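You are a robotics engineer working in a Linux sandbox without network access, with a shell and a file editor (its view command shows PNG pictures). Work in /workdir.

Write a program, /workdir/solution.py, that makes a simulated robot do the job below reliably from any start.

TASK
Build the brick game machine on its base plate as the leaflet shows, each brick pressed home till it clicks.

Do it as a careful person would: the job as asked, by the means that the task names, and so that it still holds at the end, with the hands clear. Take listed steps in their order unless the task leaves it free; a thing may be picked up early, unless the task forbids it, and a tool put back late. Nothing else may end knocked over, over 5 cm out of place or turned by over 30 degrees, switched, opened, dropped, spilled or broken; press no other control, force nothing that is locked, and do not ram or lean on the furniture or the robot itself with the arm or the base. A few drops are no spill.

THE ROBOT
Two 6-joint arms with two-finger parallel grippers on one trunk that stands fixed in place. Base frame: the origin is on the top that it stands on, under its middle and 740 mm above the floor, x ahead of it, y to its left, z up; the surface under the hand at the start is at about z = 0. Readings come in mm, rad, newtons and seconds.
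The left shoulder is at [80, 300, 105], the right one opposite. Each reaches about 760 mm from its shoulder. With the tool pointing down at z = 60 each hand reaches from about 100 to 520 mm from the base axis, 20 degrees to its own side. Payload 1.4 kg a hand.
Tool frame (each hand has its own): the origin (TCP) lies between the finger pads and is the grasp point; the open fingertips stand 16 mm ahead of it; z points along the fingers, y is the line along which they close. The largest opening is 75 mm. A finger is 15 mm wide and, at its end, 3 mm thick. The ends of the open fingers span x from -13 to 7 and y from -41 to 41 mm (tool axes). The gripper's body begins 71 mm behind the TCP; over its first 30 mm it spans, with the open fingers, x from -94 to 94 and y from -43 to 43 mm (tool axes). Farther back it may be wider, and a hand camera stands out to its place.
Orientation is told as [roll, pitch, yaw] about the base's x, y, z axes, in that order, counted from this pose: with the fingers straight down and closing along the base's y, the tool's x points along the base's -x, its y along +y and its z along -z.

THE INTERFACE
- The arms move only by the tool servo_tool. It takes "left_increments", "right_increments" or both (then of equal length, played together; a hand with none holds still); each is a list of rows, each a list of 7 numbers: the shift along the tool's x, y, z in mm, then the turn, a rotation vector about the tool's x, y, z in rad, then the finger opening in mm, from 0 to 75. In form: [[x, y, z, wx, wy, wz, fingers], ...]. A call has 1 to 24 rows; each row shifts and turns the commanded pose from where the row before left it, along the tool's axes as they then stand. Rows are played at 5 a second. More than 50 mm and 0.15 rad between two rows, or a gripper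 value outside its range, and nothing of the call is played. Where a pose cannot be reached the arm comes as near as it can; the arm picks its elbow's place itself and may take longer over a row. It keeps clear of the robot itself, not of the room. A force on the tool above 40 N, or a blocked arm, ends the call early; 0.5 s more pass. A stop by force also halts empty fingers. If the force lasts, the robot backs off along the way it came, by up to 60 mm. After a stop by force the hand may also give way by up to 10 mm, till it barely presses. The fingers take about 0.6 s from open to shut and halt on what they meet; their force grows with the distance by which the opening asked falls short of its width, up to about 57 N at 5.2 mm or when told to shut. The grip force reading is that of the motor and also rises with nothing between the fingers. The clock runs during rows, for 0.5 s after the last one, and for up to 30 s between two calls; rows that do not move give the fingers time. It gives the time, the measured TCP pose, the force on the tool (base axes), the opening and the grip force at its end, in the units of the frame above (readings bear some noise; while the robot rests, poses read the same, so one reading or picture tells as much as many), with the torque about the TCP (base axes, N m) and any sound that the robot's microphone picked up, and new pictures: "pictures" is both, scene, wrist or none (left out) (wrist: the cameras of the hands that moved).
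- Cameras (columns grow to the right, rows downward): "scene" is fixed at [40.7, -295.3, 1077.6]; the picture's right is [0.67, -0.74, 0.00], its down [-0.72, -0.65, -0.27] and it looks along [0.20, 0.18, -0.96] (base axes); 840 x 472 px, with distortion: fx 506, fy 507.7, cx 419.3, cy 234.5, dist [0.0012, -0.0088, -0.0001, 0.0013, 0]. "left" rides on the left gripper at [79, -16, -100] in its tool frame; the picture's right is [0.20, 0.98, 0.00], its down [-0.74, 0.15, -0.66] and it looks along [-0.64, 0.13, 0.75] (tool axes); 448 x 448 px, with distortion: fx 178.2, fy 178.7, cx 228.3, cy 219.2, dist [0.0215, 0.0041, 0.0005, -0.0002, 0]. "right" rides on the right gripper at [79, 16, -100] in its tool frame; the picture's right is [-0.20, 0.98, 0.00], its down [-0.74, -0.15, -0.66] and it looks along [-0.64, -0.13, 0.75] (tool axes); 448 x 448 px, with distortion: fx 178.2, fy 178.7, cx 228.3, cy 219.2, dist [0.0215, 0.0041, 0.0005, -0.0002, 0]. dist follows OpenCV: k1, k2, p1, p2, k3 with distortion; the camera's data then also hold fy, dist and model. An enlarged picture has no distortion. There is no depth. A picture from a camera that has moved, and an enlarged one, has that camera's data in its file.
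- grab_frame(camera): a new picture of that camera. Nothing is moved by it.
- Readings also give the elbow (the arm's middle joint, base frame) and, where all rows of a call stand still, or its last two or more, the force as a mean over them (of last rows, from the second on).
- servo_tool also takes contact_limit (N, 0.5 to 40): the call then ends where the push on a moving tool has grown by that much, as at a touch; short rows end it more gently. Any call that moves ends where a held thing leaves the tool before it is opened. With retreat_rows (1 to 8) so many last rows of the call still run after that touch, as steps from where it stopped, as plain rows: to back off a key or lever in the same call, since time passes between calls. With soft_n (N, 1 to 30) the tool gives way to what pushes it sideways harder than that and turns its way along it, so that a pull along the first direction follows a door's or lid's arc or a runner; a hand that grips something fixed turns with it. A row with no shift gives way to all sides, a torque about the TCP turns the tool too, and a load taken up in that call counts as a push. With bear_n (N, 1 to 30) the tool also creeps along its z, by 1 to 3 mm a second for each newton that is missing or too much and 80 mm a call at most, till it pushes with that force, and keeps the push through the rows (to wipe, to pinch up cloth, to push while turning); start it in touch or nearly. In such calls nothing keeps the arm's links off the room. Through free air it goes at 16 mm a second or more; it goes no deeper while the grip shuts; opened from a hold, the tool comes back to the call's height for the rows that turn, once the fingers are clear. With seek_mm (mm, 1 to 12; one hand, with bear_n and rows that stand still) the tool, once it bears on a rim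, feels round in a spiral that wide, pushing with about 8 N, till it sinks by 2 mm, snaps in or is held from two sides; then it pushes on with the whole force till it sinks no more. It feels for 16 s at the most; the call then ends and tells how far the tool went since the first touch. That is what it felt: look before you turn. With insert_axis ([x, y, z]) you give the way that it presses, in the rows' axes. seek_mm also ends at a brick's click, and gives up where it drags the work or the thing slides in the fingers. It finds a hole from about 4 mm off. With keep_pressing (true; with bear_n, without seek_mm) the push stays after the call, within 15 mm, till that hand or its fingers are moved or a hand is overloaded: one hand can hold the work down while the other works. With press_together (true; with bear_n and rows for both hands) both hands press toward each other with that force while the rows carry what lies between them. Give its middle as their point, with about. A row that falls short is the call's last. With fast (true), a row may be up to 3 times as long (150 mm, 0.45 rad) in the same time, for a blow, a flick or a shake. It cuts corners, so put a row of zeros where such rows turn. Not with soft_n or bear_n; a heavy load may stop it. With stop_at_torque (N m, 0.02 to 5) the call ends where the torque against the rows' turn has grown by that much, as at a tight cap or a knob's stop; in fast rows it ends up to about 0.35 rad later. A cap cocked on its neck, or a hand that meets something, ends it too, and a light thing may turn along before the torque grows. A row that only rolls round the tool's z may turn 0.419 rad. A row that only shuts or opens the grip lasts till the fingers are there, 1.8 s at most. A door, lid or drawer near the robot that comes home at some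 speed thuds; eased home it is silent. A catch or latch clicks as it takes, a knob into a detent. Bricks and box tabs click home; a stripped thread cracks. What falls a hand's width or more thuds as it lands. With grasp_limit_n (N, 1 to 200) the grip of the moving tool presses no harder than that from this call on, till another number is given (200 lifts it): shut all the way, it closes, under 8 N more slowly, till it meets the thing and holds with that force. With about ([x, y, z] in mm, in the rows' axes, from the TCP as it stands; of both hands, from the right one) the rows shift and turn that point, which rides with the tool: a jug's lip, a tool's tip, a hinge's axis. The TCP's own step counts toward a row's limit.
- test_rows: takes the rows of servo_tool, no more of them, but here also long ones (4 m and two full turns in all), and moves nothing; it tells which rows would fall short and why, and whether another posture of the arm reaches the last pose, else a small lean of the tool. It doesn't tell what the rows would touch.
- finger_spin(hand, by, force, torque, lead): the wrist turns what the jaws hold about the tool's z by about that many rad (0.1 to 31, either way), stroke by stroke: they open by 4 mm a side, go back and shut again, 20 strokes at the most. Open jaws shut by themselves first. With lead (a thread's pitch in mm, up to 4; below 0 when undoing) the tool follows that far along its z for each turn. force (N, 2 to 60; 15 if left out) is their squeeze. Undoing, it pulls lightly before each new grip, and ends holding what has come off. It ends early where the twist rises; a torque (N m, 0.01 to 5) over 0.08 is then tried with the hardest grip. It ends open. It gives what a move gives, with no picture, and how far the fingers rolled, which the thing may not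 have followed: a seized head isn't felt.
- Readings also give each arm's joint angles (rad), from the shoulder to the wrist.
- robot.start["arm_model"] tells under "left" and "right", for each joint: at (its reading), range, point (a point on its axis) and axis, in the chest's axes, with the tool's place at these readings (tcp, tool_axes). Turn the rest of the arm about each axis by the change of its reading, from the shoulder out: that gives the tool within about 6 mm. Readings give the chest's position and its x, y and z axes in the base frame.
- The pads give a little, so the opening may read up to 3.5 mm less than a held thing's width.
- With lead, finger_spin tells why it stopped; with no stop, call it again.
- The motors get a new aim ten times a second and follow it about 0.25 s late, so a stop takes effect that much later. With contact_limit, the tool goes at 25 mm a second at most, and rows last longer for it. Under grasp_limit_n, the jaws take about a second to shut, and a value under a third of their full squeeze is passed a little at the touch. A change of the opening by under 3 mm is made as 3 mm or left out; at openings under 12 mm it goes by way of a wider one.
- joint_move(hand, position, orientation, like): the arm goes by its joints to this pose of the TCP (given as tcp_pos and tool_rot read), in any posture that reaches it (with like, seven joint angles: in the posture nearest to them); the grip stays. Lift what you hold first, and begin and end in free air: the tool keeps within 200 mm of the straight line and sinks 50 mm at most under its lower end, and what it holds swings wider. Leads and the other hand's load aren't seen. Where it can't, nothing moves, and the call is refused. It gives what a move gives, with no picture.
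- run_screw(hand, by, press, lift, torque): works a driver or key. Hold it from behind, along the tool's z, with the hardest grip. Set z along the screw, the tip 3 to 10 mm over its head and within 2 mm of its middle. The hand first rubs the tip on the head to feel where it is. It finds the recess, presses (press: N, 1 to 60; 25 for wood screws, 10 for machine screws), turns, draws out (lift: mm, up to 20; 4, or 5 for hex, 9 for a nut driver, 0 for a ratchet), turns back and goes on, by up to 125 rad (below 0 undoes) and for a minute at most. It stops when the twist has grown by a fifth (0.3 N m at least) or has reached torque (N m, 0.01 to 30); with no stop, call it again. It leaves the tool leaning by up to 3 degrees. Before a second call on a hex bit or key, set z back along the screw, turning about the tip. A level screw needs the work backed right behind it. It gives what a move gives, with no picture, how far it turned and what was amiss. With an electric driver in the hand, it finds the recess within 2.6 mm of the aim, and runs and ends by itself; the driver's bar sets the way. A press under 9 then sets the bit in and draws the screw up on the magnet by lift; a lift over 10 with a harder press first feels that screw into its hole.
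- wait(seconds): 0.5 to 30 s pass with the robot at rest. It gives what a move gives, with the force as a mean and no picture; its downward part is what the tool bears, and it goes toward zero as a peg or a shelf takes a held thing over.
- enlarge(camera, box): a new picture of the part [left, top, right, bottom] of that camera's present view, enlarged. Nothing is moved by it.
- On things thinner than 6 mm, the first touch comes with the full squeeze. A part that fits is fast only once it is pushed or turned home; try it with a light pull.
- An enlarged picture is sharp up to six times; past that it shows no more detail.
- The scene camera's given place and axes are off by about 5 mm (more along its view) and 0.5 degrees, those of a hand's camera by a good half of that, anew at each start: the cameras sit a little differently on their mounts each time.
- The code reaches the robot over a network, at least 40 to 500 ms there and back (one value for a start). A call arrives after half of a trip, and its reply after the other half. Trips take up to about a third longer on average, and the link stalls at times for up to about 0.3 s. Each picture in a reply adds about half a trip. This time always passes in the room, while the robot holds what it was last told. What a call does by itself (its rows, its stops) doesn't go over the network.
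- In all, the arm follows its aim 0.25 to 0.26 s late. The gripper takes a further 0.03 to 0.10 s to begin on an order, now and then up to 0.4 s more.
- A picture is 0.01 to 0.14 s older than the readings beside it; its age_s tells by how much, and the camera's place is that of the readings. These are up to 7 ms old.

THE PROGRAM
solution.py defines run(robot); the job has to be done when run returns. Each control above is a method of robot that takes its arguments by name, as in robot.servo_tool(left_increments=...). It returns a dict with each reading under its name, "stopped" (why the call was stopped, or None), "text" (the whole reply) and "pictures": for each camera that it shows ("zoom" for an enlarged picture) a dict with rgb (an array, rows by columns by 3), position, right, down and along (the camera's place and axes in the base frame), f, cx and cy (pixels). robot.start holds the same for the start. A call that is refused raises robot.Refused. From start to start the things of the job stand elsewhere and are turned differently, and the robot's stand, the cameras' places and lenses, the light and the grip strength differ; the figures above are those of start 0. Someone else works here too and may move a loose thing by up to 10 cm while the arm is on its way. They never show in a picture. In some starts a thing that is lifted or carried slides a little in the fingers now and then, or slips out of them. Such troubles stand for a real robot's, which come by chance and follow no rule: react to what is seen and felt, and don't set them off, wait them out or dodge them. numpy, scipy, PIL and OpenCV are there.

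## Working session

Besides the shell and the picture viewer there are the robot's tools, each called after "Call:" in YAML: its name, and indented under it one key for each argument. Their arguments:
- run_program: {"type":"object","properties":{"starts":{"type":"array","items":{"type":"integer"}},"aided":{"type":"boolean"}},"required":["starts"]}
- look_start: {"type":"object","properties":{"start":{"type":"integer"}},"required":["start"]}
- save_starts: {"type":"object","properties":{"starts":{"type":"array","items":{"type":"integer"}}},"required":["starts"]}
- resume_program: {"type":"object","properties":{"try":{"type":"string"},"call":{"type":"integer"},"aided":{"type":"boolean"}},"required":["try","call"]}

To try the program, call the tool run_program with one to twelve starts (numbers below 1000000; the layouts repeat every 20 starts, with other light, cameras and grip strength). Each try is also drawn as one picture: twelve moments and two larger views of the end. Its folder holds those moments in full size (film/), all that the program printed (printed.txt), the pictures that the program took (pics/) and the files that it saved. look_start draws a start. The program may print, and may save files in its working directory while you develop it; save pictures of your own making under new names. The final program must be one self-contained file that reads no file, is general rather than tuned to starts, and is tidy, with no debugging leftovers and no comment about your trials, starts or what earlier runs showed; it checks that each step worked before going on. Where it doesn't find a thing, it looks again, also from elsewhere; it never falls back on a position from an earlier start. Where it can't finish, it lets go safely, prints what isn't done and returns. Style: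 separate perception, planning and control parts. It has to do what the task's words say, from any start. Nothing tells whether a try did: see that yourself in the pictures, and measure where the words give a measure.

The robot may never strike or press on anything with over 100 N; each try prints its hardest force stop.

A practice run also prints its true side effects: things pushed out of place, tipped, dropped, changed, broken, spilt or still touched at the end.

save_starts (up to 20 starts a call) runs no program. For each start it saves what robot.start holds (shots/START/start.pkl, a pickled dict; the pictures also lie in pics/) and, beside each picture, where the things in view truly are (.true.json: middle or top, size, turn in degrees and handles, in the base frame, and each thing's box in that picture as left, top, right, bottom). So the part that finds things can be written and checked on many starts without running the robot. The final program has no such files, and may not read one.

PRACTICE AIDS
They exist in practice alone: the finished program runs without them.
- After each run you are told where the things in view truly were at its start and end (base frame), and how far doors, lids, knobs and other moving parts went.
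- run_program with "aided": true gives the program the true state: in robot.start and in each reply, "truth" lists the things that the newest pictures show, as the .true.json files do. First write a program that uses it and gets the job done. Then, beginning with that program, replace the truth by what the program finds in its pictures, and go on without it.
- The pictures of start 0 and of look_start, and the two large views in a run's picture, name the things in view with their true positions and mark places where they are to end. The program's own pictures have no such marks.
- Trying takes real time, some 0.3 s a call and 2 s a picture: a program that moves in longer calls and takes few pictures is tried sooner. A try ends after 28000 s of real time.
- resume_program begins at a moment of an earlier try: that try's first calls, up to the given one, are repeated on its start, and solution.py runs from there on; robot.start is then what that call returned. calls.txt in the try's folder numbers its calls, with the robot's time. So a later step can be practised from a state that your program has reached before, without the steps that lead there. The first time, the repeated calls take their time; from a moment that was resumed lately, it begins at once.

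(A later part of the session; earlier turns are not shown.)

```bash
cd /workdir && cat src/60_arm.py src/65_station.py
```

```text
# =============================================================================
# Control: one soft arm with its gripper and camera
# =============================================================================

class Setback(Exception):
    """A step did not work and may be tried anew."""


class ModelMoved(Setback):
    """The model has to be found again first."""


class OutOfReach(Setback):
    """An arm cannot take a pose, or the robot keeps it from there."""


class Arm:
    """Drives the joints through their friction: each one moves only when its aim is a band ahead of it."""

    BAND = np.array([7, 25, 21, 22, 18, 18]) * 1e-3
    STICTION = np.array([[6, 18, 12, 7, 7, 0], [6, 3, 8, 7, 8, 0]]) * 1e-3
    PULSE_GAIN = np.array([0.45, 0.8, 0.6, 0.55, 0.45, 0.55])
    PULSE_SCATTER = np.array([1.2, 4.0, 3.0, 2.0, 1.2, 1.2]) * 1e-3
    SHOULDER = np.eye(6)[1]

    def __init__(self, robot, hand, sounds):
        self.robot, self.hand, self.side = robot, hand, HANDS[hand]
        self.chain = Chain(robot.start["arm_model"][hand], np.round(robot.start["chest position"]), self.side)
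        self.lens = robot.start["pictures"][hand]
        self.sounds = sounds
        self._read(robot.start)
        self.aim = self.q.copy()
        self.push = np.zeros(6)
        self.bands, self.stiction = np.array([self.BAND] * 2), self.STICTION.copy()
        self.fingers = FULL_OPENING
        self.held = self.grasp = None
        self.given_mount = inverse(self.chain.forward(self.q)) @ camera_frame(self.lens)
        self.calibration = Calibration(self.chain, self.given_mount)

    def _read(self, reply):
        self.reply = reply
        angles = np.array(reply[f"{self.hand}_joint angles"])[MOVING_JOINTS]
        implied = self.chain.solve(tool_pose(reply[f"{self.hand}_tcp_pos"], *reply[f"{self.hand}_tool_rot"][::-1]))
        agree = implied is not None and np.abs(implied - angles).max() < 0.01
        self.q = (angles + implied) / 2 if agree else angles
        self.opening = reply[f"{self.hand}_gripper_width"]
        self.force = np.array(reply[f"{self.hand}_contact_force"])
        self.sounds += (reply.get("heard") or "").replace(",", " ").split()

    @property
    def tool(self):
        return self.calibration.tool(self.q, self.push)

    def posture(self, tool):
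        q = self.calibration.solve(tool)
        if self.chain.slack(q) < 0.025:
            raise OutOfReach(f"the {self.hand} arm does not reach")
        return q

    def _rows(self, aims):
        poses = [self.chain.forward(q) for q in [self.aim, *aims]]
        return {f"{self.hand}_increments": [[*twist_between(a, b).tolist(), float(self.fingers)]
                                            for a, b in zip(poses, poses[1:])]}

    def allows(self, way, aims):
        """Whether the robot would take these joint aims at the end of a way, with the fingers as they are."""
        short = re.search(r"short: rows? ([\d, ]+)", self.robot.test_rows(**self._rows([*way, *aims]))["text"])
        return short is None or max(map(int, re.findall(r"\d+", short[1]))) <= len(way)

    def play(self, aims, step=45.0):
        """Sends joint aims, one to a row unless they lie more than a step apart. Tells whether none fell short."""
        aims = self._paced(np.clip(aims, *(self.chain.limits + [0.012, -0.012]).T), step)
        for first in range(0, len(aims), 24):
            self._read(self.robot.servo_tool(**self._rows(aims[first:first + 24])))
            self.aim = np.array(aims[first:first + 24][-1])
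            if self.reply["stopped"]:
                self.aim = self.q.copy()
                raise Setback(f"the {self.hand} arm was stopped: {self.reply['stopped']}")
            if f"{self.hand} hand out of reach" in self.reply["text"]:
                self.reset_aim()
                return False
        return True

    def reset_aim(self):
        """Rows count from the commanded pose, which any stop changes; this makes it the present pose."""
        self.aim = self.q.copy()
        with contextlib.suppress(self.robot.Refused):
            self._read(self.robot.joint_move(hand=self.hand, position=self.reply[f"{self.hand}_tcp_pos"],
                                             orientation=self.reply[f"{self.hand}_tool_rot"],
                                             like=self.reply[f"{self.hand}_joint angles"]))

    def _paced(self, aims, step):
        """The aims with as many between them as keeps each row within the step."""
        result, last = [], self.aim
        for aim in aims:
            for count in itertools.count(1):
                between = np.linspace(last, aim, count + 1)
                poses = [self.chain.forward(q) for q in between]
                twists = np.array([twist_between(a, b) for a, b in zip(poses, poses[1:])])
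                if norm(twists[:, :3]).max() <= step and norm(twists[:, 3:]).max() <= 0.14:
                    break
            result += list(between[1:])
            last = aim
        return result

    def lead(self, change):
        """How far the aims have to be ahead of joints that are to change by so much."""
        return np.clip(change / 0.004, -1, 1) * np.where(change > 0, self.bands[1], self.bands[0])

    def follow(self, path):
        """Takes the joints briskly along a path, and tells whether they got to its end."""
        changes = np.diff([self.q, *path], axis=0)
        aims = [q + 0.85 * self.lead(change) for q, change in zip(path, changes)]
        self.push = np.where(np.abs(changes[-1]) > 0.004, np.sign(changes[-1]), self.push)
        return self.play(aims + aims[-1:] * 2) or np.abs(self.q - path[-1]).max() < 0.06

    def slide(self, tool):
        """Takes the tool gently along a straight line, and learns from how far each joint trails."""
        start, step = self.tool, twist_between(self.tool, tool)
        shares = np.linspace(0, 1, int(norm(step[:3]) / 25) + 2)[1:]
        path = [self.q] + [self.posture(twisted(start, step * share)) for share in shares]
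        changes = np.diff(path, axis=0)
        self.push = np.where(np.abs(changes[-1]) > 0.004, np.sign(changes[-1]), self.push)
        self.play([self.q + 0.9 * self.lead(changes[0])])
        aims = [q + self.lead(change) for q, change in zip(path[1:], changes)]
        if self.play(aims + aims[-1:], 12.0):
            entries = (changes[-1] > 0).astype(int), range(6)
            trail = np.clip(np.sign(changes[-1]) * (self.aim - self.q), 0.2 * self.BAND, 1.9 * self.BAND)
            self.bands[entries] += 0.4 * (trail - self.bands[entries]) * (np.abs(changes[-1]) > 0.015)
        elif norm(twist_between(self.tool, tool)[:3]) > 12:
            raise OutOfReach(f"the {self.hand} arm fell short of its aim")

    def misalignment(self, carried, target, tolerance, hover=0.0):
        """How far a frame that rides on the tool is from its target, and how the joints change that, in tolerances.

        With a hover, the frame is to wait that high, where the shoulder alone will bring it down onto the target.
        """
        now, jacobian = self.tool @ carried, self.chain.jacobian(self.q, carried[:3, 3])
        error = np.r_[target[:3, 3] - now[:3, 3], rotvec(target[:3, :3] @ now[:3, :3].T)]
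        landing = np.eye(6)
        if hover:
            landing[[0, 1, 3, 4, 5], 2] = -jacobian[[0, 1, 3, 4, 5], 1] / jacobian[2, 1]
        return (landing @ error + hover * np.eye(6)[2]) / tolerance, landing @ jacobian / tolerance[:, None]

    def nudge(self, error, effect):
        """Mends a misalignment by a brief pulse on those joints that add the least scatter."""
        def plan(joints):
            change = np.zeros(6)
            change[list(joints)] = np.linalg.lstsq(effect[:, joints], error, rcond=None)[0]
            left, scatter = error - effect @ change, np.hypot(self.PULSE_SCATTER, 0.25 * change) * (change != 0)
            return not within_tolerance(left, 0.8), left @ left + ((effect * scatter) ** 2).sum(), change

        choices = (joints for count in range(1, 7) for joints in itertools.combinations(range(6), count))
        change = min(map(plan, choices), key=lambda option: option[:2])[2]
        start, way, size = self.q, np.sign(change), np.abs(change)
        entries = (way > 0).astype(int), range(6)
        pulse = self.bands[entries] + self.stiction[entries] + np.minimum(size / self.PULSE_GAIN, size + 0.009)
        self.push = np.where(way != 0, way, self.push)
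        if self.play([start + way * pulse, start + change], 49.0):
            lacking = way * (start + change - self.q) / self.PULSE_GAIN
            self.stiction[entries] += np.clip(lacking * 0.7 / (1 + size / 0.01), -0.005, 0.005)
            self.stiction = np.clip(self.stiction, self.STICTION - 0.012, self.STICTION + 0.016)

    def align(self, carried, target, tolerance, hover=0.0, tries=8):
        for _ in range(tries):
            error, effect = self.misalignment(carried, target, tolerance, hover)
            if within_tolerance(error):
                break
            self.nudge(error, effect)

    def swing(self, point, height):
        """Brings a point of the tool to a height by the shoulder, while friction holds the other joints."""
        start, slope = self.q, self.chain.jacobian(self.q, point)[2, 1]
        way = self.push[1] = 1 if apply(self.tool, point)[2] > height else -1
        for extra in (0, 0.005, 0.01):
            to_go = (height - apply(self.tool, point)[2]) / slope
            if extra and way * to_go * -slope < 1.0:
                break
            taut = self.q[1] - start[1] + way * (self.bands[int(way > 0), 1] + extra)
            self.play(start + np.outer(taut + np.linspace(0, to_go, 3), self.SHOULDER), 12.0)

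    def swing_up(self, height):
        self.swing(TIP * Z, apply(self.tool, TIP * Z)[2] + height)

    def rise(self, height):
        """Lifts the tool straight up or, where the arm cannot do that, by the shoulder alone."""
        goal = shift(height * Z) @ self.tool
        try:
            self.slide(goal)
        except OutOfReach:
            self.swing(TIP * Z, apply(goal, TIP * Z)[2])

    def press(self, point, force):
        """Presses a point of the tool straight down."""
        aim = pressing_aim(self.chain, self.q, point, force - 1.5 * (1 - self.SHOULDER)) + self.lead(self.SHOULDER)
        self.play([*np.linspace(self.aim, aim, 4)[1:], aim, aim])

    def relax(self):
        self.play(np.linspace(self.aim, self.q + 0.7 * self.lead(-self.SHOULDER), 3)[1:])

    def grip(self, opening):
        self.fingers = opening
        self.play([self.aim] * 2)

    def take(self, area):
        """A view of an area of the hand's picture, once the arm is at rest."""
        for _ in range(3):
            data = self.robot.enlarge(camera=self.hand, box=list(area))["pictures"]["zoom"]
            view = View(data, self.calibration, self.q, self.push.copy(), self.opening)
            moved = twist_between(self.chain.forward(self.q) @ self.given_mount, camera_frame(data))
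            if norm(moved[:3]) < 2 and norm(moved[3:]) < 0.013:
                break
            self.play([self.aim])
        return view

    def look(self, points, margin=12.0):
        """A view that shows the given points of the base frame."""
        seen = apply(inverse(self.tool @ self.calibration.mount), points)
        flat = seen[:, :2] / np.maximum(seen[:, 2:], 30)
        flat *= 1 + self.lens["dist"][0] * (flat ** 2).sum(1, keepdims=True)
        size = np.array(self.lens["rgb"].shape[1::-1])
        pixels = np.clip(flat * self.lens["f"] + [self.lens["cx"], self.lens["cy"]], 0, size)
        side = int(np.clip(np.ptp(pixels, axis=0).max() + 2 * margin, size.min() / 5, size.min()))
        left, top = np.clip((pixels.min(0) + pixels.max(0) - side) / 2, 0, size - side).astype(int).tolist()
        return self.take([left, top, left + side, top + side])


def tolerances(across, height, tilt, yaw):
    return np.array([across, across, height, tilt, tilt, yaw])


def within_tolerance(error, factor=1.0):
    return max(norm(error[:2]), abs(error[2]), norm(error[3:5]), abs(error[5])) < factor


# =============================================================================
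# Control: taking the arms about the table and looking around
# =============================================================================

class Station:
    """Both arms and what they know of the table. One arm works while the other is parked."""

    def __init__(self, robot):
        self.sounds = []
        self.arms = [Arm(robot, hand, self.sounds) for hand in HANDS]
        self.world = World()
        self.scans = itertools.count()
        self.last_driven = None

    def space(self, arm, without=None):
        return Space(arm, self.arms, self.world, [thing for thing in self.world.things if thing is not without])

    def obstacles(self, with_model=True):
        return solids(stand_blocks(self.arms) + (self.world.model.blocks if with_model else []))

    def working_arm_first(self):
        return sorted(self.arms, key=lambda arm: -norm(arm.q - PARKED))

    def _take_over(self, arm):
        if arm is not self.last_driven:
            arm.reset_aim()
            self.last_driven = arm

    def _go(self, arm, q):
        self._take_over(arm)
        load = arm.held.extremes if arm.held else NO_LOAD
        for _ in range(3):
            if arm.follow(self.space(arm).route(arm.q, q, max(arm.opening, arm.fingers), load)):
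                return
            arm.swing_up(20)
        raise OutOfReach(f"the {arm.hand} arm finds no way")

    def park(self, arm):
        if np.abs(arm.q - PARKED).max() > 0.08:
            self._go(arm, PARKED)

    def travel(self, arm, q, opening=None):
        """Takes an arm to a posture. Its fingers, if empty, go to the opening once they have room for that."""
        for other in self.arms:
            if other is not arm:
                self.park(other)
        if opening is not None and not arm.held:
            space = self.space(arm)
            if min(space.room_clearance(arm.q, each) for each in np.linspace(arm.opening, opening, 5)) < 0:
                self._take_over(arm)
                arm.swing_up(25)
            arm.fingers = opening
        self._go(arm, q)

    def can_take(self, move):
        """Asks the robot whether it lets the hand come to a grasp, if that lies close to the robot itself."""
        arm, opening, tool = move.arm, move.grasp.opening, move.piece.frame @ move.grasp.tool
        q, above = (arm.calibration.solve(shift(height * Z) @ tool) for height in (0, STANDOFF))
        space = self.space(arm)
        if min(space.own_clearance(q, opening), space.own_clearance(above, opening)) > 30:
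            return True
        for each in self.working_arm_first():
            self.park(each)
        self._take_over(arm)
        arm.grip(opening)
        drawn_back = np.r_[above[0], DRAWN_BACK, above[5]]
        way = [*np.linspace(arm.aim, drawn_back, 3)[1:], *np.linspace(drawn_back, above, 4)[1:-1]]
        return arm.allows(way, [above, above + arm.lead(above - drawn_back), q + arm.lead(q - above),
                                q + arm.lead(arm.SHOULDER), q + arm.lead(above - q)])

    def measure_mount(self, arm):
        """Finds how the camera sits on the hand, against backgrounds until one shows the fingertips well."""
        results = []
        for x, y in ((330, 260), (300, 190), (380, 200), (270, 280)):
            self.travel(arm, arm.posture(tool_pose([x, arm.side * y, 110])))
            tips = np.concatenate([solid.corners for solid in finger_solids(FULL_OPENING, 1)])
            results.append(mount_from_fingertips(arm.look(apply(arm.tool, tips), 20)))
            if results[-1][1] > 0.5:
                break
        arm.calibration.set_mount(max(results, key=lambda result: result[1])[0])

    def scan(self, near, far):
        """Views of the table between near and far to each arm's side; no far means past the board's end."""
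        views, board = [], self.world.board
        for arm in self.working_arm_first():
            cells = table_cells(arm.side, near, far or max(arm.side * board.low[1], arm.side * board.high[1]) + 70)
            for q, area in self.space(arm).cover(cells, next(self.scans)) if len(cells) else ():
                self.travel(arm, q, FULL_OPENING)
                views.append(arm.take(area))
        return views

    def overviews(self, centre, radius):
        """Views of the surroundings of a point, one after the other and each from elsewhere."""
        around = centre + ring(8) * radius
        for arm in sorted(self.arms, key=lambda arm: norm(arm.chain.base - centre)):
            for q in self.space(arm).diverse_viewpoints(centre, 3, (240, 300, 380)):
                self.travel(arm, q, FULL_OPENING)
                yield arm.look(around)

    def _plate_sightings(self, plate):
        sightings = []
        for arm in self.working_arm_first():
            for q in sorted(self.space(arm).diverse_viewpoints(plate.centre, 6, (200, 260, 320, 380)), key=lambda q: q[5]):
                self.travel(arm, q)
                view = arm.look(plate.extremes, 25)
                found = Finder(view.picture(), None, self.obstacles(False)).find([plate.shape])
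                sightings += [Sighting(view, thing) for thing in found if thing.score > SURE]
        return sightings

    def _piece_sightings(self, views, least_score, kinds=KIT):
        obstacles = self.obstacles()
        return group_sightings([Sighting(view, thing) for view in views
                                for thing in pieces_in(view, self.world.board, obstacles, kinds)
                                if thing.score > least_score], 35)

    def survey(self):
        """Calibrates arms and cameras, and finds base plate, board and pieces."""
        world, calibrations = self.world, [arm.calibration for arm in self.arms]
        for arm in self.arms:
            self.measure_mount(arm)
        views = self.scan(-100, 390)
        plates = [thing for view in views
                  for thing in Finder(view.picture(), None, self.obstacles(False)).find([model_shape(LEAFLET[:1])])]
        for plate in sorted(plates, key=lambda thing: -thing.score)[:3]:
            sightings = self._plate_sightings(plate)
            if len(sightings) >= 5:
                break
        else:
            raise Setback("the base plate was not found")
        world.model = Thing(model_shape(LEAFLET[:1]), calibrate(calibrations, sightings))
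        world.board = find_board((view.picture() for view in views), world.model)
        views += self.scan(400, None)
        world.model.frame = calibrate(calibrations, sightings, self._piece_sightings(views, 0.65))
        world.board = find_board((view.picture() for view in views), world.model)
        world.pieces = [group[0].thing for group in self._piece_sightings(views, SURE - 0.02)]

    def look_around(self, centre, kind):
        """Takes stock of the pieces near a point, from more sides as long as none of the kind shows."""
        for view in self.overviews(centre, 130):
            found = [group[0].thing for group in self._piece_sightings([view], SURE - 0.02)]
            self.world.renew(found)
            if any(thing.kind is kind and norm(thing.centre - centre) < 130 for thing in found):
                return

    def search_table(self, kind):
        """Looks over the whole table for a piece of this kind, then more closely at whatever may be one."""
        likely = [group[0].thing for group in self._piece_sightings(self.scan(-100, None), 0.4, [kind])]
        self.world.renew([thing for thing in likely if thing.score > SURE])
        for thing in sorted(likely, key=lambda thing: thing.kind.look != kind.look)[:6]:
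            if not any(piece.kind is kind for piece in self.world.pieces):
                self.look_around(thing.centre, kind)

    def find_model(self):
        """Finds the model anew, as it may have been moved or have lost its last parts."""
        model = self.world.model
        shapes = list(dict.fromkeys(model.shape.minus(model.shape.parts[:0:-1][:count]) for count in (0, 1, 3)))
        for view in self.overviews(model.centre, 150):
            found = Finder(view.picture(), self.world.board, self.obstacles(False)).find(shapes, heading(model.frame))
            best = max(found, key=lambda thing: thing.score, default=None)
            if best and best.score > 0.62:
                model.frame = best.frame
                return
        raise ModelMoved("the model was not found")

    def inspect_model(self):
        """Checks the uncovered parts. One that no view shows in its place counts as a loose piece again."""
        model = self.world.model
        doubtful, strays, located = model.shape.uncovered(), {}, False
        for view in self.overviews(model.centre, 75) if doubtful else ():
            picture = view.picture()
            seen = refit_model(picture, model, model.shape.centre, True)
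            if seen.score < FAIR_FIT:
                continue
            model.frame, located = seen.frame, True
            for part in list(doubtful):
                piece, in_place = part_as_seen(picture, model, part)
                strays[part] = strays.get(part) or piece
                if in_place:
                    doubtful.remove(part)
            if not doubtful:
                break
        if doubtful and not located:
            raise ModelMoved("the model is not where it was")
        model.shape = model.shape.minus(doubtful)
        for part in doubtful:
            print(f"The {part.kind.name} is not in its place")
            if strays[part]:
                self.world.pieces.append(strays[part])
            else:
                self.look_around(model.frame[:3, 3], part.kind)
```

```bash
cd /workdir && cat src/70_handling.py src/80_job.py src/37_track.py
```

```text
# =============================================================================
# Control: taking a piece and setting it down
# =============================================================================

def confirm_piece(station, arm, piece):
    """Measures the piece from above. If it is not as planned for, the surroundings are looked at anew."""
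    view = arm.look(piece.extremes, 28)
    found = [thing for thing in pieces_in(view, station.world.board, station.obstacles(), [piece.kind])
             if thing.score > 0.6 and norm(thing.centre - piece.centre) < 40]
    seen = min(found, key=lambda thing: norm(thing.centre - piece.centre), default=None)
    if seen is None or seen.kind is piece.kind and (piece.seen_closely and seen.score < piece.score
                                                    or seen.frame[2, 2] < -0.9 < piece.frame[2, 2]):
        kept = refit(view.picture(), piece, spread(5, 0.06, piece.shape.centre), [station.world.model])
        seen = kept if kept.score > GOOD_FIT + 0.08 else seen
    if seen and seen.kind is piece.kind:
        frame = nearest_equal(piece.kind, seen.frame, piece.frame)
        if norm(seen.centre - piece.centre) < 18 and norm(twist_between(piece.frame, frame)[3:]) < 0.2:
            piece.frame = frame
            return
    station.world.pieces.remove(piece)
    if seen:
        seen.seen_closely = True
        station.world.renew([seen])
    else:
        station.look_around(piece.centre, piece.kind)
    raise Setback(f"the {piece.kind.name} does not lie as it was seen before")


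def close_in(arm, piece, grasp, model):
    """Brings the open fingers around the piece. For a shallow grasp they feel their way down at the end."""
    tool, tips = piece.frame @ grasp.tool, shift(TIP * Z)
    upward = unit(Z - tool[2, 1] * tool[:3, 1])
    above = shift(upward * (piece.extremes[:, 2].max() - tip_corners(tool)[:, 2].min() + 3)) @ tool
    hover = 4.5 * (grasp.on_studs or piece.kind.height == PLATE_HEIGHT)
    arm.fingers = grasp.opening
    arm.slide(above)
    arm.align(tips, above @ tips, tolerances(1.5 if grasp.on_studs else 2.5, 4, 0.03, 0.03))
    if not grasp.on_studs:
        arm.slide(shift((2 + hover) * Z) @ tool)
    tolerance = tolerances(0.7, 2, 0.02, 0.02) if grasp.on_studs else tolerances(1.2, 2, 0.02, 0.03)
    for leniency in (1.3, 1.3, 1.6, 2, 3):
        picture = arm.look(piece.extremes).picture()
        seen = refit(picture, piece, spread(2, 0.015, piece.shape.centre), [model])
        if seen.score < GOOD_FIT:
            seen = refit(picture, piece, spread(4, 0.06, piece.shape.centre), [model])
        if seen.score < FAIR_FIT:
            raise Setback(f"the {piece.kind.name} was lost from sight")
        piece.frame = seen.frame
        if within_tolerance(arm.misalignment(tips, piece.frame @ grasp.tool @ tips, tolerance, hover)[0], leniency):
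            break
        arm.align(tips, piece.frame @ grasp.tool @ tips, tolerance, hover, 5)
    else:
        raise Setback(f"the fingers did not come into line with the {piece.kind.name}")
    if hover:
        arm.swing(TIP * Z, apply(piece.frame @ grasp.tool, TIP * Z)[2] - 3.5)
        arm.relax()


def squared(held, grasp):
    """The held piece's pose, turned and slid so that the gripped faces lie flat on the pads."""
    frame = shift(PADS) @ turn(np.cross(held.frame[:3, :3] @ grasp.across, Y)) @ shift(-PADS) @ held.frame
    return shift(-Y * apply(frame, held.kind.centre)[1]) @ frame


def check_hold(arm, picture, in_front=()):
    """Measures how the piece sits in the fingers."""
    if arm.opening < arm.grasp.width - 3:
        raise Setback(f"the {arm.held.kind.name} is not in the fingers")
    frame = arm.held.frame if arm.grasp.on_studs else squared(arm.held, arm.grasp)
    piece, axes, pads = Thing(arm.held.shape, arm.tool @ frame), frame[:3, :3].T, apply(inverse(frame), PADS)
    seen = refit(picture, piece, spread([1, 0.5, 0.7], [0.01, 0.03, 0.02], pads, axes), in_front)
    if seen.score < max(arm.held.score - 0.08, GOOD_FIT):
        slid = refit(picture, piece, spread([4, 1, 4], [0.04, 0.2, 0.06], pads, axes), in_front)
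        seen = max(seen, slid, key=lambda thing: thing.score)
    if seen.score < FAIR_FIT:
        raise Setback(f"the {piece.kind.name} sits askew in the fingers")
    arm.held = Thing(seen.shape, inverse(arm.tool) @ seen.frame, seen.score)
    return seen


def pick_up(station, move):
    arm, piece, grasp, space = move.arm, move.piece, move.grasp, station.space(move.arm)
    above = arm.posture(shift(STANDOFF * Z) @ piece.frame @ grasp.tool)
    roomy = space.room_clearance(above, FULL_OPENING) > 12 and space.own_clearance(above, FULL_OPENING) > 25
    station.travel(arm, above, FULL_OPENING if roomy else grasp.opening)
    confirm_piece(station, arm, piece)
    close_in(arm, piece, grasp, station.world.model)
    arm.grip(0)
    if abs(arm.opening + 1 - grasp.width) > 2:
        raise Setback(f"the fingers closed to {arm.opening:.0f} mm on the {piece.kind.name}")
    station.world.pieces.remove(piece)
    arm.held, arm.grasp = Thing(piece.shape, inverse(arm.tool) @ piece.frame, 0.8), grasp
    arm.held.frame = squared(arm.held, grasp)
    arm.rise(STANDOFF)
    check_hold(arm, arm.look(apply(arm.tool, arm.held.extremes)).picture())


def set_down(station, arm, spots):
    """Lays the held piece on the first of the spots that the arm can serve, and looks how it came to lie."""
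    shape, opening = arm.held.shape, min(arm.opening + 12, FULL_OPENING)
    tool = station.space(arm).release_pose(arm.held, opening, spots)
    if tool is None:
        raise Setback(f"there is no place to set the {shape.kind.name} down")
    station.travel(arm, arm.posture(shift(30 * Z) @ tool))
    arm.slide(shift(3 * Z) @ tool)
    arm.swing(arm.held.centre, apply(tool, arm.held.centre)[2] - 1.5)
    arm.relax()
    piece, arm.held = Thing(shape, arm.tool @ arm.held.frame), None
    station.world.pieces.append(piece)
    arm.grip(opening)
    arm.rise(STANDOFF)
    arm.grip(FULL_OPENING)
    found = pieces_in(arm.look(piece.extremes, 28), station.world.board, station.obstacles(), [shape.kind])
    found = [thing for thing in found if thing.score > 0.6 and thing.kind is shape.kind and thing.coincides(piece, 30)]
    station.world.pieces.remove(piece)
    station.world.renew(found)
    if not found:
        station.look_around(piece.centre, shape.kind)


# =============================================================================
# The job
# =============================================================================

class Job:
    """Works through the leaflet, part by part."""

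    TRIES = 16

    def __init__(self, robot):
        self.station = Station(robot)
        self.arms, self.world = self.station.arms, self.station.world
        self.troubles = Setback, robot.Refused
        self.loose = 0         # parts that have yet to click
        self.newest = None     # the part that was put on last, until it is made fast
        self.unsettled = False  # whether something was heard to pop or fall

    @property
    def missing(self):
        built = self.world.model.shape.parts if self.world.model else ()
        return [part for part in LEAFLET[1:] if part not in built]

    def persist(self, step, *arguments):
        """Repeats a step until it tells that it is done, tidying up after each setback."""
        for _ in range(self.TRIES):
            try:
                if step(*arguments):
                    return
            except self.troubles as trouble:
                print(f"Setback: {trouble}")
                self.recover(isinstance(trouble, ModelMoved))
        raise Setback("too many tries have failed")

    def recover(self, model_moved=False):
        """Gets the hands empty and into free air."""
        for _ in range(3):
            try:
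                for arm in self.station.working_arm_first():
                    self.free_hand(arm)
                self.station.last_driven = None
                if model_moved:
                    self.station.find_model()
                    self.station.inspect_model()
                return
            except self.troubles as trouble:
                print(f"Setback: {trouble}")

    def free_hand(self, arm):
        if arm.held and arm.opening > 5:
            arm.relax()
            arm.rise(30)
            set_down(self.station, arm, spots_as_held(self.arms, self.world, arm))
            return
        lost, arm.held = arm.held, None
        if self.station.space(arm).room_clearance(arm.q, arm.opening) < 12:
            arm.relax()
            arm.grip(min(arm.opening + 5, FULL_OPENING))
            arm.rise(30)
        if lost:
            self.station.look_around(np.r_[apply(arm.tool, lost.centre)[:2], BOARD_HEIGHT], lost.kind)

    def prepare(self):
        self.station.survey()
        self.world.model.frame = best_heading(self.arms, self.world)
        return True

    def advance(self, tried):
        """Moves a piece on its way to the next place of the model; tells whether it is there."""
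        part = self.missing[0]
        self.world.settle()
        moves = itertools.islice(Planner(self.arms, self.world, part, tried).moves(), 60)
        move = next(filter(self.station.can_take, moves), None)
        if move is None:
            self.station.search_table(part.kind)
            return False
        arm = move.arm
        tried.append(move)
        pick_up(self.station, move)
        if move.spot is not None:
            set_down(self.station, arm, [move.spot, *spots_as_held(self.arms, self.world, arm)])
            return False
        _, target = Planner(self.arms, self.world, part).seat(arm, inverse(arm.held.frame), move.grasp.release, True)
        if target is None:
            raise Setback(f"the {part.kind.name} cannot be seated as it is held")
        try:
            Seating(self.station, arm, part, target).run()
        except self.troubles:
            if part in self.missing:
                raise
            self.recover()
        self.newest = part
        return True

    def listen(self):
        """Counts in the sounds since the last time. A part that comes loose pops once for each that bears it."""
        sounds = self.station.sounds
        pops = [sound for sound, _ in itertools.groupby(sounds)].count("pop")
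        self.loose = max(self.loose + pops - sounds.count("click"), int(sounds[-1:] == ["pop"]))
        self.unsettled |= any(sound != "click" for sound in sounds)
        sounds.clear()

    def press_home(self, spots, owed):
        """Presses on one spot after the other as long as more than so many clicks are owed."""
        while spots and self.loose > owed:
            press_with_fingertips(self.station, spots.pop(0))
            self.listen()
        return True

    def make_fast(self, part):
        """Gets the click that a new part owes. The bearer of a jutting part is pressed down again in any case."""
        clicked, owed = "click" in self.station.sounds, self.loose
        self.loose += 1
        self.listen()
        spots = sorted(pressing_spots(self.world.model.shape.parts),
                       key=lambda spot: (clicked or spot.part is not part, part.step - spot.part.step > 1, juts_out(spot.part)))
        own = [spot for spot in spots if spot.part is part]
        if juts_out(part):
            self.persist(self.press_home, [] if clicked else list(own), owed)
            spots = [spot for spot in spots if clicked or spot not in own]
            self.persist(self.press_home, [spots.pop(0)], -1)
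        self.persist(self.press_home, spots[:6], owed)

    def inspect(self):
        count = len(self.missing)
        self.station.inspect_model()
        self.loose, self.unsettled = max(0, self.loose + count - len(self.missing)), False
        return True

    def build(self):
        self.persist(self.prepare)
        for _ in range(2 * len(LEAFLET)):
            owed = self.loose
            self.persist(self.advance, [])
            self.make_fast(self.newest)
            print(f"Step {self.newest.step}: the {self.newest.kind.name} is on")
            if not self.missing:
                self.persist(self.press_home, list(pressing_spots(self.world.model.shape.parts)), 0)
            if self.loose > owed or self.unsettled or not self.missing:
                self.persist(self.inspect)
            if not self.missing:
                return

    def finish(self):
        self.recover()
        for arm in self.arms:
            self.station.park(arm)

    def report(self):
        if self.loose:
            print(f"Not done: {self.loose} of the parts were not heard to click")
        for part in self.missing:
            print(f"Not done: the {part.kind.name} of step {part.step} is not built in")


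def run(robot):
    job = Job(robot)
    for stage in (job.build, job.finish):
        try:
            stage()
        except Exception as trouble:
            print(f"Giving up: {trouble}")
    job.report()


# =============================================================================
# Perception: keeping track of things
# =============================================================================

SURE = 0.7
GOOD_FIT = 0.5
FAIR_FIT = 0.4


def pieces_in(view, board, obstacles, kinds=KIT):
    """The loose pieces in a view that have the colour of one of the kinds."""
    finder = Finder(view.picture(), board, obstacles)
    one_of_each_colour = {kind.colour: kind for kind in kinds}.values()
    return [thing for kind in one_of_each_colour for thing in finder.find(lookalikes(kind))]


def equal_poses(kind, frame):
    count = min(kind.symmetry, 16)
    return [frame @ turn(Z * 2 * np.pi * index / count) for index in range(count)]


def nearest_equal(kind, frame, like):
    """The pose that looks the same as the given one and is turned most like the other."""
    angle = heading(inverse(frame) @ like)
    return frame @ turn(Z * (angle - wrap(angle, 2 * np.pi / kind.symmetry) * (kind.form != "round")))


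def refit(picture, thing, covariance, in_front=()):
    """The thing as the picture shows it near its last pose; other things may screen it."""
    to_camera = inverse(picture.frame)
    screens = picture.screens + [solid.moved(to_camera @ other.frame) for other in in_front for solid in other.shape.screens]
    fit = Fitter(picture, thing.shape.outline, screens).fit(to_camera @ thing.frame, covariance)
    frame = picture.frame @ fit.frame
    return Thing(thing.shape, nearest_equal(thing.kind, frame, thing.frame), fit.score)


def refit_model(picture, model, about, widely, in_front=()):
    """The model near its last pose. A wide search also tries it a stud aside, as rows of studs look alike."""
    covariance = spread(1.5, [0.005, 0.005, 0.012], about)
    seen = refit(picture, model, covariance * (12 if widely else 1), in_front)
    while widely:
        others = [refit(picture, Thing(model.shape, seen.frame @ shift(PITCH * way)), covariance / 9, in_front)
                  for way in (X, Y, -X, -Y)]
        best = max(others, key=lambda thing: thing.score)
        if best.score < seen.score + 0.02:
            break
        seen = best
    return seen


def part_as_seen(picture, model, part):
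    """The piece at or near a part's place on the model, or None; and whether it is in place."""
    piece, rest = Thing(piece_shape(part.kind), model.frame @ part.frame), Thing(model.shape.minus([part]), model.frame)
    seen = refit(picture, piece, spread(0.4, 0.005), [rest])
    if seen.score < GOOD_FIT + 0.1:
        perched = refit(picture, Thing(piece.shape, shift(STUD_HEIGHT * Z) @ piece.frame), spread([3, 3, 1], 0.08), [rest])
        if perched.score > max(seen.score + 0.15, GOOD_FIT):
            return perched, False
    return (seen, True) if seen.score > FAIR_FIT else (None, False)


class Ranging:
    """A held piece's distance from the camera. One picture shows it poorly, so it is averaged, or felt."""

    def __init__(self, eye):
        self.eye, self.sights, self.felt = eye, [], None

    @property
    def distance(self):
        return self.felt or np.mean(norm(self.sights))

    def steadied(self, held):
        """The newly seen pose, slid along the line of sight. A piece that has slipped is measured afresh."""
        sight = held.centre - self.eye
        if self.sights and norm(np.cross(unit(sight), self.sights[0])) > 1.5:
            self.sights, self.felt = [], None
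        self.sights.append(sight)
        return shift(unit(sight) * self.distance - sight) @ held.frame

    def felt_higher(self, held, height, up):
        """The pose of a piece whose touch has shown it to be so much higher than it was seen."""
        sight = unit(held.centre - self.eye)
        self.felt = self.distance + height / (sight @ up)
        return shift(self.eye + sight * self.felt - held.centre) @ held.frame


def likeliest_offset(failures):
    """Where a piece should seem to be to meet its studs, given where it seemed to be when it did not."""
    def meets(gaps):
        return 1 / (1 + np.exp((norm(gaps) - STUD_CAPTURE) / 0.15))

    offsets = np.mgrid[-12:13, -12:13].reshape(2, -1).T * 0.15
    belief = (1 + (norm(offsets) / 0.7) ** 2) ** -3
    for failure in failures:
        belief *= 1 - 0.93 * meets(offsets - failure)
    return offsets[(meets(offsets[:, None] - offsets) @ belief).argmax()]
```

```bash
cd /workdir && cat tmp/lg.sh tmp/lp.sh; cat tmp/xlib.py; sh tmp/lg.sh 034_279 8 | cut -c1-220 | head -50
```

```text
# lg.sh RUN_START PART : log lines of that part
f=$(ls -d runs/${1%_*}*_start${1#*_} | tail -1)/dev.txt
awk -v p="#$2 " '/PICK/{on=index($0,p)>0} on' $f | sed -e 's/  */ /g' -e 's/\[ /[/g' -e 's/ miss//' | cut -c1-${3:-150}
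# lp.sh RUN_START PART : pick line + last landing look + pushes
sh tmp/lg.sh $1 $2 400 | awk '/ land /{l=$0;next} /found|grasp err|appro|PRINT Step/{next} {if(l!=""){print l;l=""} print}' | sed -e 's/^\[[0-9]* //' -e 's/ W \[[^]]*\]//' -e 's/ d-\?[0-9.]*$//' -e "s/ | \['/ /;s/', '/ /;s/'\]//" -e 's/PICK #[0-9]* [a-z0-9 ]*/PICK /' | cut -c1-${3:-110}

import pickle,time,traceback,builtins
np.set_printoptions(precision=2,suppress=True,linewidth=220)
LOGF=open('dev.txt','w');REC=dict(pulses=[],views=[],fits=[]);NOW=dict(t=0,call=0,pic=0)
def log(*a): builtins.print(f"[{NOW['t']:.0f} c{NOW['call']} v{len(REC['views'])-1}]",*a,file=LOGF,flush=True)
def print(*a):
    log('PRINT',*a)
    if not str(a[0]).startswith(('Step','Not done: the','Setback')): builtins.print(f"{NOW['t']:.0f}",*a)
class Spy:
    def __init__(s,r):
        s.r=r;s.start=dict(r.start)
        if RESUME: s.start['pictures']=pickle.load(open(f'/workdir/runs/{RESUME[0]}/rec.pkl','rb'))['start']['pictures']
        s.Refused=r.Refused
    def __getattr__(s,n):
        def f(**k):
            if NOW['t']>LIMIT: raise KeyboardInterrupt
            x=getattr(s.r,n)(**k);NOW['call']+=1;NOW['t']=x.get('t',NOW['t'])
            if x.get('heard'): log('HEARD',x['heard'],'|',[f.name for f in traceback.extract_stack() if f.name not in ('_','f','play')][-2:])
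            elif 'heard' in x['text']: log('LOSTSOUND',n,x['text'][-200:])
            if x.get('stopped'): log('STOPPED',x['stopped'],[l for l in x['text'].split('\n') if not l.startswith(('left','right','chest','t:'))])
            if 'out of reach' in x['text']: log('SHORT',[l for l in x['text'].split('\n') if 'out of reach' in l],[f.name for f in traceback.extract_stack() if f.name not in ('_','f','play')][-3:])
            return x
        return f
def wrapm(owner,name):
    def deco(w):
        old=getattr(owner,name) if owner else globals()[name]
        def f(*a,**k): return w(old,*a,**k)
        setattr(owner,name,f) if owner else globals().__setitem__(name,f)
    return deco
DEG=np.array([1,1,1,57.3,57.3,57.3])
def desc(t): return f"{t.kind.name} {t.centre.round()} y{np.degrees(heading(t.frame)):.0f} t{np.degrees(np.arccos(np.clip(t.frame[2,2],-1,1))):.0f} s{t.score:.2f}"
@wrapm(Arm,'take')
def _(o,a,area):
    v=o(a,area);d=dict(v.data);d['rgb']=cv2.imencode('.jpg',d['rgb'],[cv2.IMWRITE_JPEG_QUALITY,97,cv2.IMWRITE_JPEG_SAMPLING_FACTOR,cv2.IMWRITE_JPEG_SAMPLING_FACTOR_444])[1]
    w=JOB[0].world
    REC['views'].append(dict(data=d,hand=a.hand,q=v.q,camera=v.camera,mount=a.calibration.mount,opening=v.opening,board=w.board and w.board.low,model=w.model and (w.model.frame.copy(),len(w.model.shape.parts))));return v
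@wrapm(Arm,'nudge')
def _(o,a,e,J):
    q=a.q.copy();K=(a.bands.copy(),a.stiction.copy());aims=[];p=a.play
    a.play=lambda A,*r:(aims.append(np.array(A)),p(A,*r))
    try:o(a,e,J)
    finally:del a.play
    REC['pulses'].append((a.hand,q,aims[0]-q,a.q-q,K,e))
@wrapm(None,'refit')
def _(o,p,t,c,f=()):
    r=o(p,t,c,f);REC['fits'].append((len(REC['views'])-1,t.kind.name,len(t.shape.parts),t.frame.copy(),c,r.frame.copy(),r.score,[x.extremes for x in f]));return r
@wrapm(None,'pieces_in')
def _(o,v,*a):
    r=o(v,*a)
    if JOB[0].world.pieces:log('  found',[desc(t) for t in r if t.score>.4])
    return r
@wrapm(None,'mount_from_fingertips')
def _(o,v):
    r=o(v);log('mount',round(r[1],2));return r
@wrapm(Job,'prepare')
def _(o,j):
    r=o(j);log('board',j.world.board.low,'offsets',[a.calibration.offsets*1e3 for a in j.arms])
    for t in j.world.things:log('  ',desc(t))
    return r
@wrapm(None,'pick_up')
def _(o,s,m):
    log(f'PICK #{LEAFLET.index(JOB[0].missing[0])}',desc(m.piece),m.arm.hand,f'own {s.space(m.arm).own_clearance(m.arm.calibration.solve(m.piece.frame@m.grasp.tool),m.grasp.opening):.0f} cost {m.cost:.1f} facing {m.grasp.facing} pitch {m.grasp.pitch:.2f} studs {m.grasp.on_studs} skew {norm(m.grasp.skew):.2f}',None if m.spot is None else m.spot[:3,3].round());snap()
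    o(s,m);log('  held',m.arm.opening,f'{m.arm.held.score:.2f}',twist_between(inverse(m.grasp.tool),m.arm.held.frame)*DEG)
@wrapm(None,'close_in')
def _(o,a,p,g,m):
    n=len(REC['pulses']);o(a,p,g,m);log('  grasp err',twist_between(p.frame@g.tool,a.tool)*DEG,'pulses',len(REC['pulses'])-n,f"s{REC['fits'][-1][6]:.2f}")
@wrapm(Seating,'observe')
def _(o,s,*a):
    o(s,*a);log('    ',[f.name for f in traceback.extract_stack() if f.name not in ('_','f','clicks')][-1][:5],getattr(s.arm,'asked',0),'miss',s.miss*DEG,f'{s.arm.held.score:.2f} {s.model.score:.2f}','F',s.arm.force,'W',s.seat[:3,3].round(1),(s.model.frame[2,:2]*57).round(1),f'd{norm(s.ranging.sights[-1])-s.ranging.distance:.1f}');s.arm.asked=0
@wrapm(Seating,'run')
def _(o,s):
    r=o(s);log('SEATED',s.part.kind.name);return r
@wrapm(None,'press_with_fingertips')
def _(o,s,p):
    n=len(s.sounds);o(s,p);log('FINGERTIP',p.part.kind.name,p.top.round(),'click' in s.sounds[n:])
@wrapm(Arm,'press')
def _(o,a,p,f,*t):
    o(a,p,f,*t);a.asked=f
    if not a.held: log('     tip',f,'F',a.force,apply(inverse(JOB[0].world.model.frame)@a.tool,p).round(1))
@wrapm(Seating,'let_go')
def _(o,s):
    o(s)
    if DEVLOOK: s.arm.look(s.model.extremes)
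@wrapm(Job,'prepare')
def _(o,j):
    if RESUME is None: return o(j)
    R=pickle.load(open(f'/workdir/runs/{RESUME[0]}/rec.pkl','rb'));restore(j,R['snaps'][RESUME[1]]);NOW['call']=RESUME[1];return True
@wrapm(Job,'build')
def _(o,j):
    try:o(j)
    except Exception as e:
        if not isinstance(e,Setback):print(traceback.format_exc()[-900:])
        raise
@wrapm(Arm,'allows')
def _(o,*a):
    r=o(*a);log('  allows',r);return r
@wrapm(None,'likeliest_offset')
def _(o,f):
    r=o(f)
    if f:log('    offset',r,'after',f[-1])
    return r
for _n in ('look_around','search_table','find_model','inspect_model'):
    @wrapm(Station,_n)
    def _(o,*a,_n=_n):
        log(_n);return o(*a)
JOB=[];SNAPS={}
@wrapm(Job,'__init__')
def _(o,j,r): o(j,r);JOB.append(j)
def snap():
    j=JOB[0];w=j.world
    SNAPS[NOW['call']]=pickle.loads(pickle.dumps(dict(arms=[dict(aim=a.aim,push=a.push,bands=a.bands,stiction=a.stiction,fingers=a.fingers,given_mount=a.given_mount,mount=a.calibration.mount,offsets=a.calibration.offsets,q=a.q) for a in j.arms],board=w.board.low,model=(w.model.frame,len(w.model.shape.parts)),pieces=[(p.kind.name,p.frame) for p in w.pieces])))
def restore(j,S):
    for a,d in zip(j.arms,S['arms']):
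        d=dict(d);a.calibration.mount=d.pop('mount');a.calibration.offsets=d.pop('offsets');a.__dict__.update(d)
    w=j.world;w.board=Board(S['board'],S['board']+BOARD_SIZE);w.model=Thing(model_shape(LEAFLET[:S['model'][1]]),S['model'][0]);K={k.name:k for k in KIT}
    w.pieces=[Thing(piece_shape(K[n]),f,.8) for n,f in S['pieces']]
@wrapm(None,'run')
def _(o,robot):
    try: o(Spy(robot))
    except KeyboardInterrupt: print('LIMIT')
    except Exception: print(traceback.format_exc()[-900:])
    finally:
        builtins.print('built',17-len(JOB[0].missing),'t',round(NOW['t']),'cpu',round(time.process_time()));REC['snaps']=SNAPS;REC['start']=robot.start;pickle.dump(REC,open('rec.pkl','wb'))
[555 c442 v138] PICK #8 purple 2x4 brick [508. 29. 21.] y114 t1 s0.98 left own 191 cost 12.6 facing 3 pitch -0.60 studs False skew 0.00 None
[557 c444 v139] found ['purple 2x4 brick [508. 31. 18.] y114 t0 s0.89']
[564 c452 v141] grasp err [0.15 -0.62 -0.94 0.55 -0.33 -0.29] pulses 2 s0.78
[568 c456 v142] held 62.7 0.76 [0.41 -0.53 -0.67 0.21 -0.67 0.05]
[575 c459 v143] appro 0 [-4.03 -1.75 22.37 1.76 0.57 0.42] 0.74 0.66 F [-8.7 5. -3.5] W [357.6 -9.7 53.3] [0.8 -0.2] d0.0
[580 c464 v144] land 0 [0.25 -8.31 8.05 0.17 0.26 -0.43] 0.68 0.71 F [-1.9 2. 1.1] W [357.7 -8.7 53.7] [0.8 -0.3] d-0.2
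[581 c466 v145] land 0 [0.18 0.06 5.8 -0.23 -0.46 -0.02] 0.67 0.71 F [1.9 -1.7 1.2] W [358.1 -7.3 53.6] [0.6 -0.3] d-0.0
[584 c469 v146] land 0 [-0.09 -0.24 3.76 0.01 -0.1 0.1 ] 0.74 0.69 F [-2.9 1.6 1.5] W [358.8 -6.2 53.5] [0.7 -0.3] d-0.0
[586 c471 v147] push 3.5 [0.02 -0.25 3.54 0.01 -0.14 -0.01] 0.69 0.69 F [-4.9 2.6 2.8] W [358.1 -6.2 53.1] [0.5 -0.4] d-0.3
[588 c473 v148] push 17.0 [0.05 -0.08 2.89 0.64 0.16 -0.13] 0.73 0.70 F [-3.9 2.8 16.2] W [358.1 -4.5 50.7] [0. -0.6] d-0.4
[589 c474 v148] HEARD click | ['push', 'press']
[589 c475 v149] push 22.0 [-0.07 -0.08 0.27 0.84 0.39 -0.55] 0.81 0.68 F [-4.5 2.2 22.1] W [357. -3.8 49.1] [-0.3 -0.9] d-0.1
[591 c477 v150] PRINT Setback: the purple 2x4 brick sits askew in the fingers
[598 c481 v150] HEARD pop, pop | ['_go', 'follow']
[603 c484 v150] HEARD pop, pop | ['set_down', 'swing']
[605 c485 v150] HEARD pop | ['set_down', 'swing']
[612 c492 v151] found []
[612 c492 v151] look_around
[622 c496 v152] found ['purple 2x4 brick [159. -25. 14.] y123 t90 s0.58', 'purple 2x4 brick [166. 10. 30.] y-111 t90 s0.66', 'purple 1x4 brick [135. -
[634 c499 v153] found ['purple 2x4 brick [158. 0. 17.] y-56 t90 s0.50', 'purple 2x4 brick [187. 8. 19.] y123 t70 s0.57', 'purple 1x2 brick [168. -38. 
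[642 c500 v153] SHORT ["right hand out of reach, approached as far as the arm can: row 15 (row 15: the arm would meet the robot's body; short by 3.0 m
[646 c503 v153] SHORT ["right hand out of reach, approached as far as the arm can: row 1 (row 1: the arm would meet the robot's body; short by 4.0 mm 
[649 c506 v153] SHORT ["right hand out of reach, approached as far as the arm can: row 1 (row 1: the arm would meet the robot's body; short by 5.0 mm 
[651 c508 v153] SHORT ["right hand out of reach, approached as far as the arm can: row 2 (row 2: the arm would meet the robot's body; short by 9.0 mm 
[653 c510 v153] PRINT Setback: the right arm finds no way
[658 c514 v153] search_table
[751 c571 v178] found ['purple 1x4 brick [209. -235. 13.] y94 t1 s0.89']
[751 c571 v178] found ['purple 2x4 brick [193. -11. 36.] y49 t96 s0.45', 'purple 1x4 brick [145. 75. 7.] y-143 t90 s0.56', 'purple 2x4 plate [386. 212
[751 c571 v178] found []
[751 c571 v178] found []
[751 c571 v178] found []
[751 c571 v178] found []
[751 c571 v178] found []
[751 c571 v178] found []
[751 c571 v178] found []
[751 c571 v178] found ['purple 1x4 brick [206. -234. 13.] y94 t0 s0.89']
[751 c571 v178] found ['purple 2x4 brick [164. -37. 33.] y42 t89 s0.57', 'purple 2x4 brick [140. -1. 33.] y9 t91 s0.58', 'purple 2x4 brick [178. 8. 40
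[751 c571 v178] found ['purple 2x4 brick [186. -3. 13.] y124 t92 s0.58', 'purple 2x4 brick [158. -22. 13.] y123 t90 s0.64', 'purple 1x4 brick [208. -2
[751 c571 v178] found ['purple 2x4 brick [214. 11. 23.] y122 t86 s0.48', 'purple 1x4 brick [187. -8. 10.] y120 t70 s0.56', 'purple 1x4 brick [239. 128
[751 c571 v178] found []
[751 c571 v178] found ['purple 1x4 brick [209. -240. 12.] y94 t1 s0.78']
[751 c571 v178] found ['purple 1x4 brick [241. 129. 21.] y55 t1 s0.83']
[751 c571 v178] found []
[751 c571 v178] found ['purple 2x4 plate [386. 210. 14.] y68 t1 s0.58']
[751 c571 v178] found ['purple 2x4 plate [386. 210. 13.] y69 t1 s0.81']
[751 c571 v178] found []
[751 c571 v178] found ['purple 2x4 plate [384. 211. 10.] y69 t1 s0.93']
[751 c571 v178] found []
[751 c571 v178] found []
[751 c571 v178] found ['purple 2x4 plate [386. 207. 13.] y68 t1 s0.70', 'purple 1x2 brick [251. 144. 22.] y162 t90 s0.69']
```

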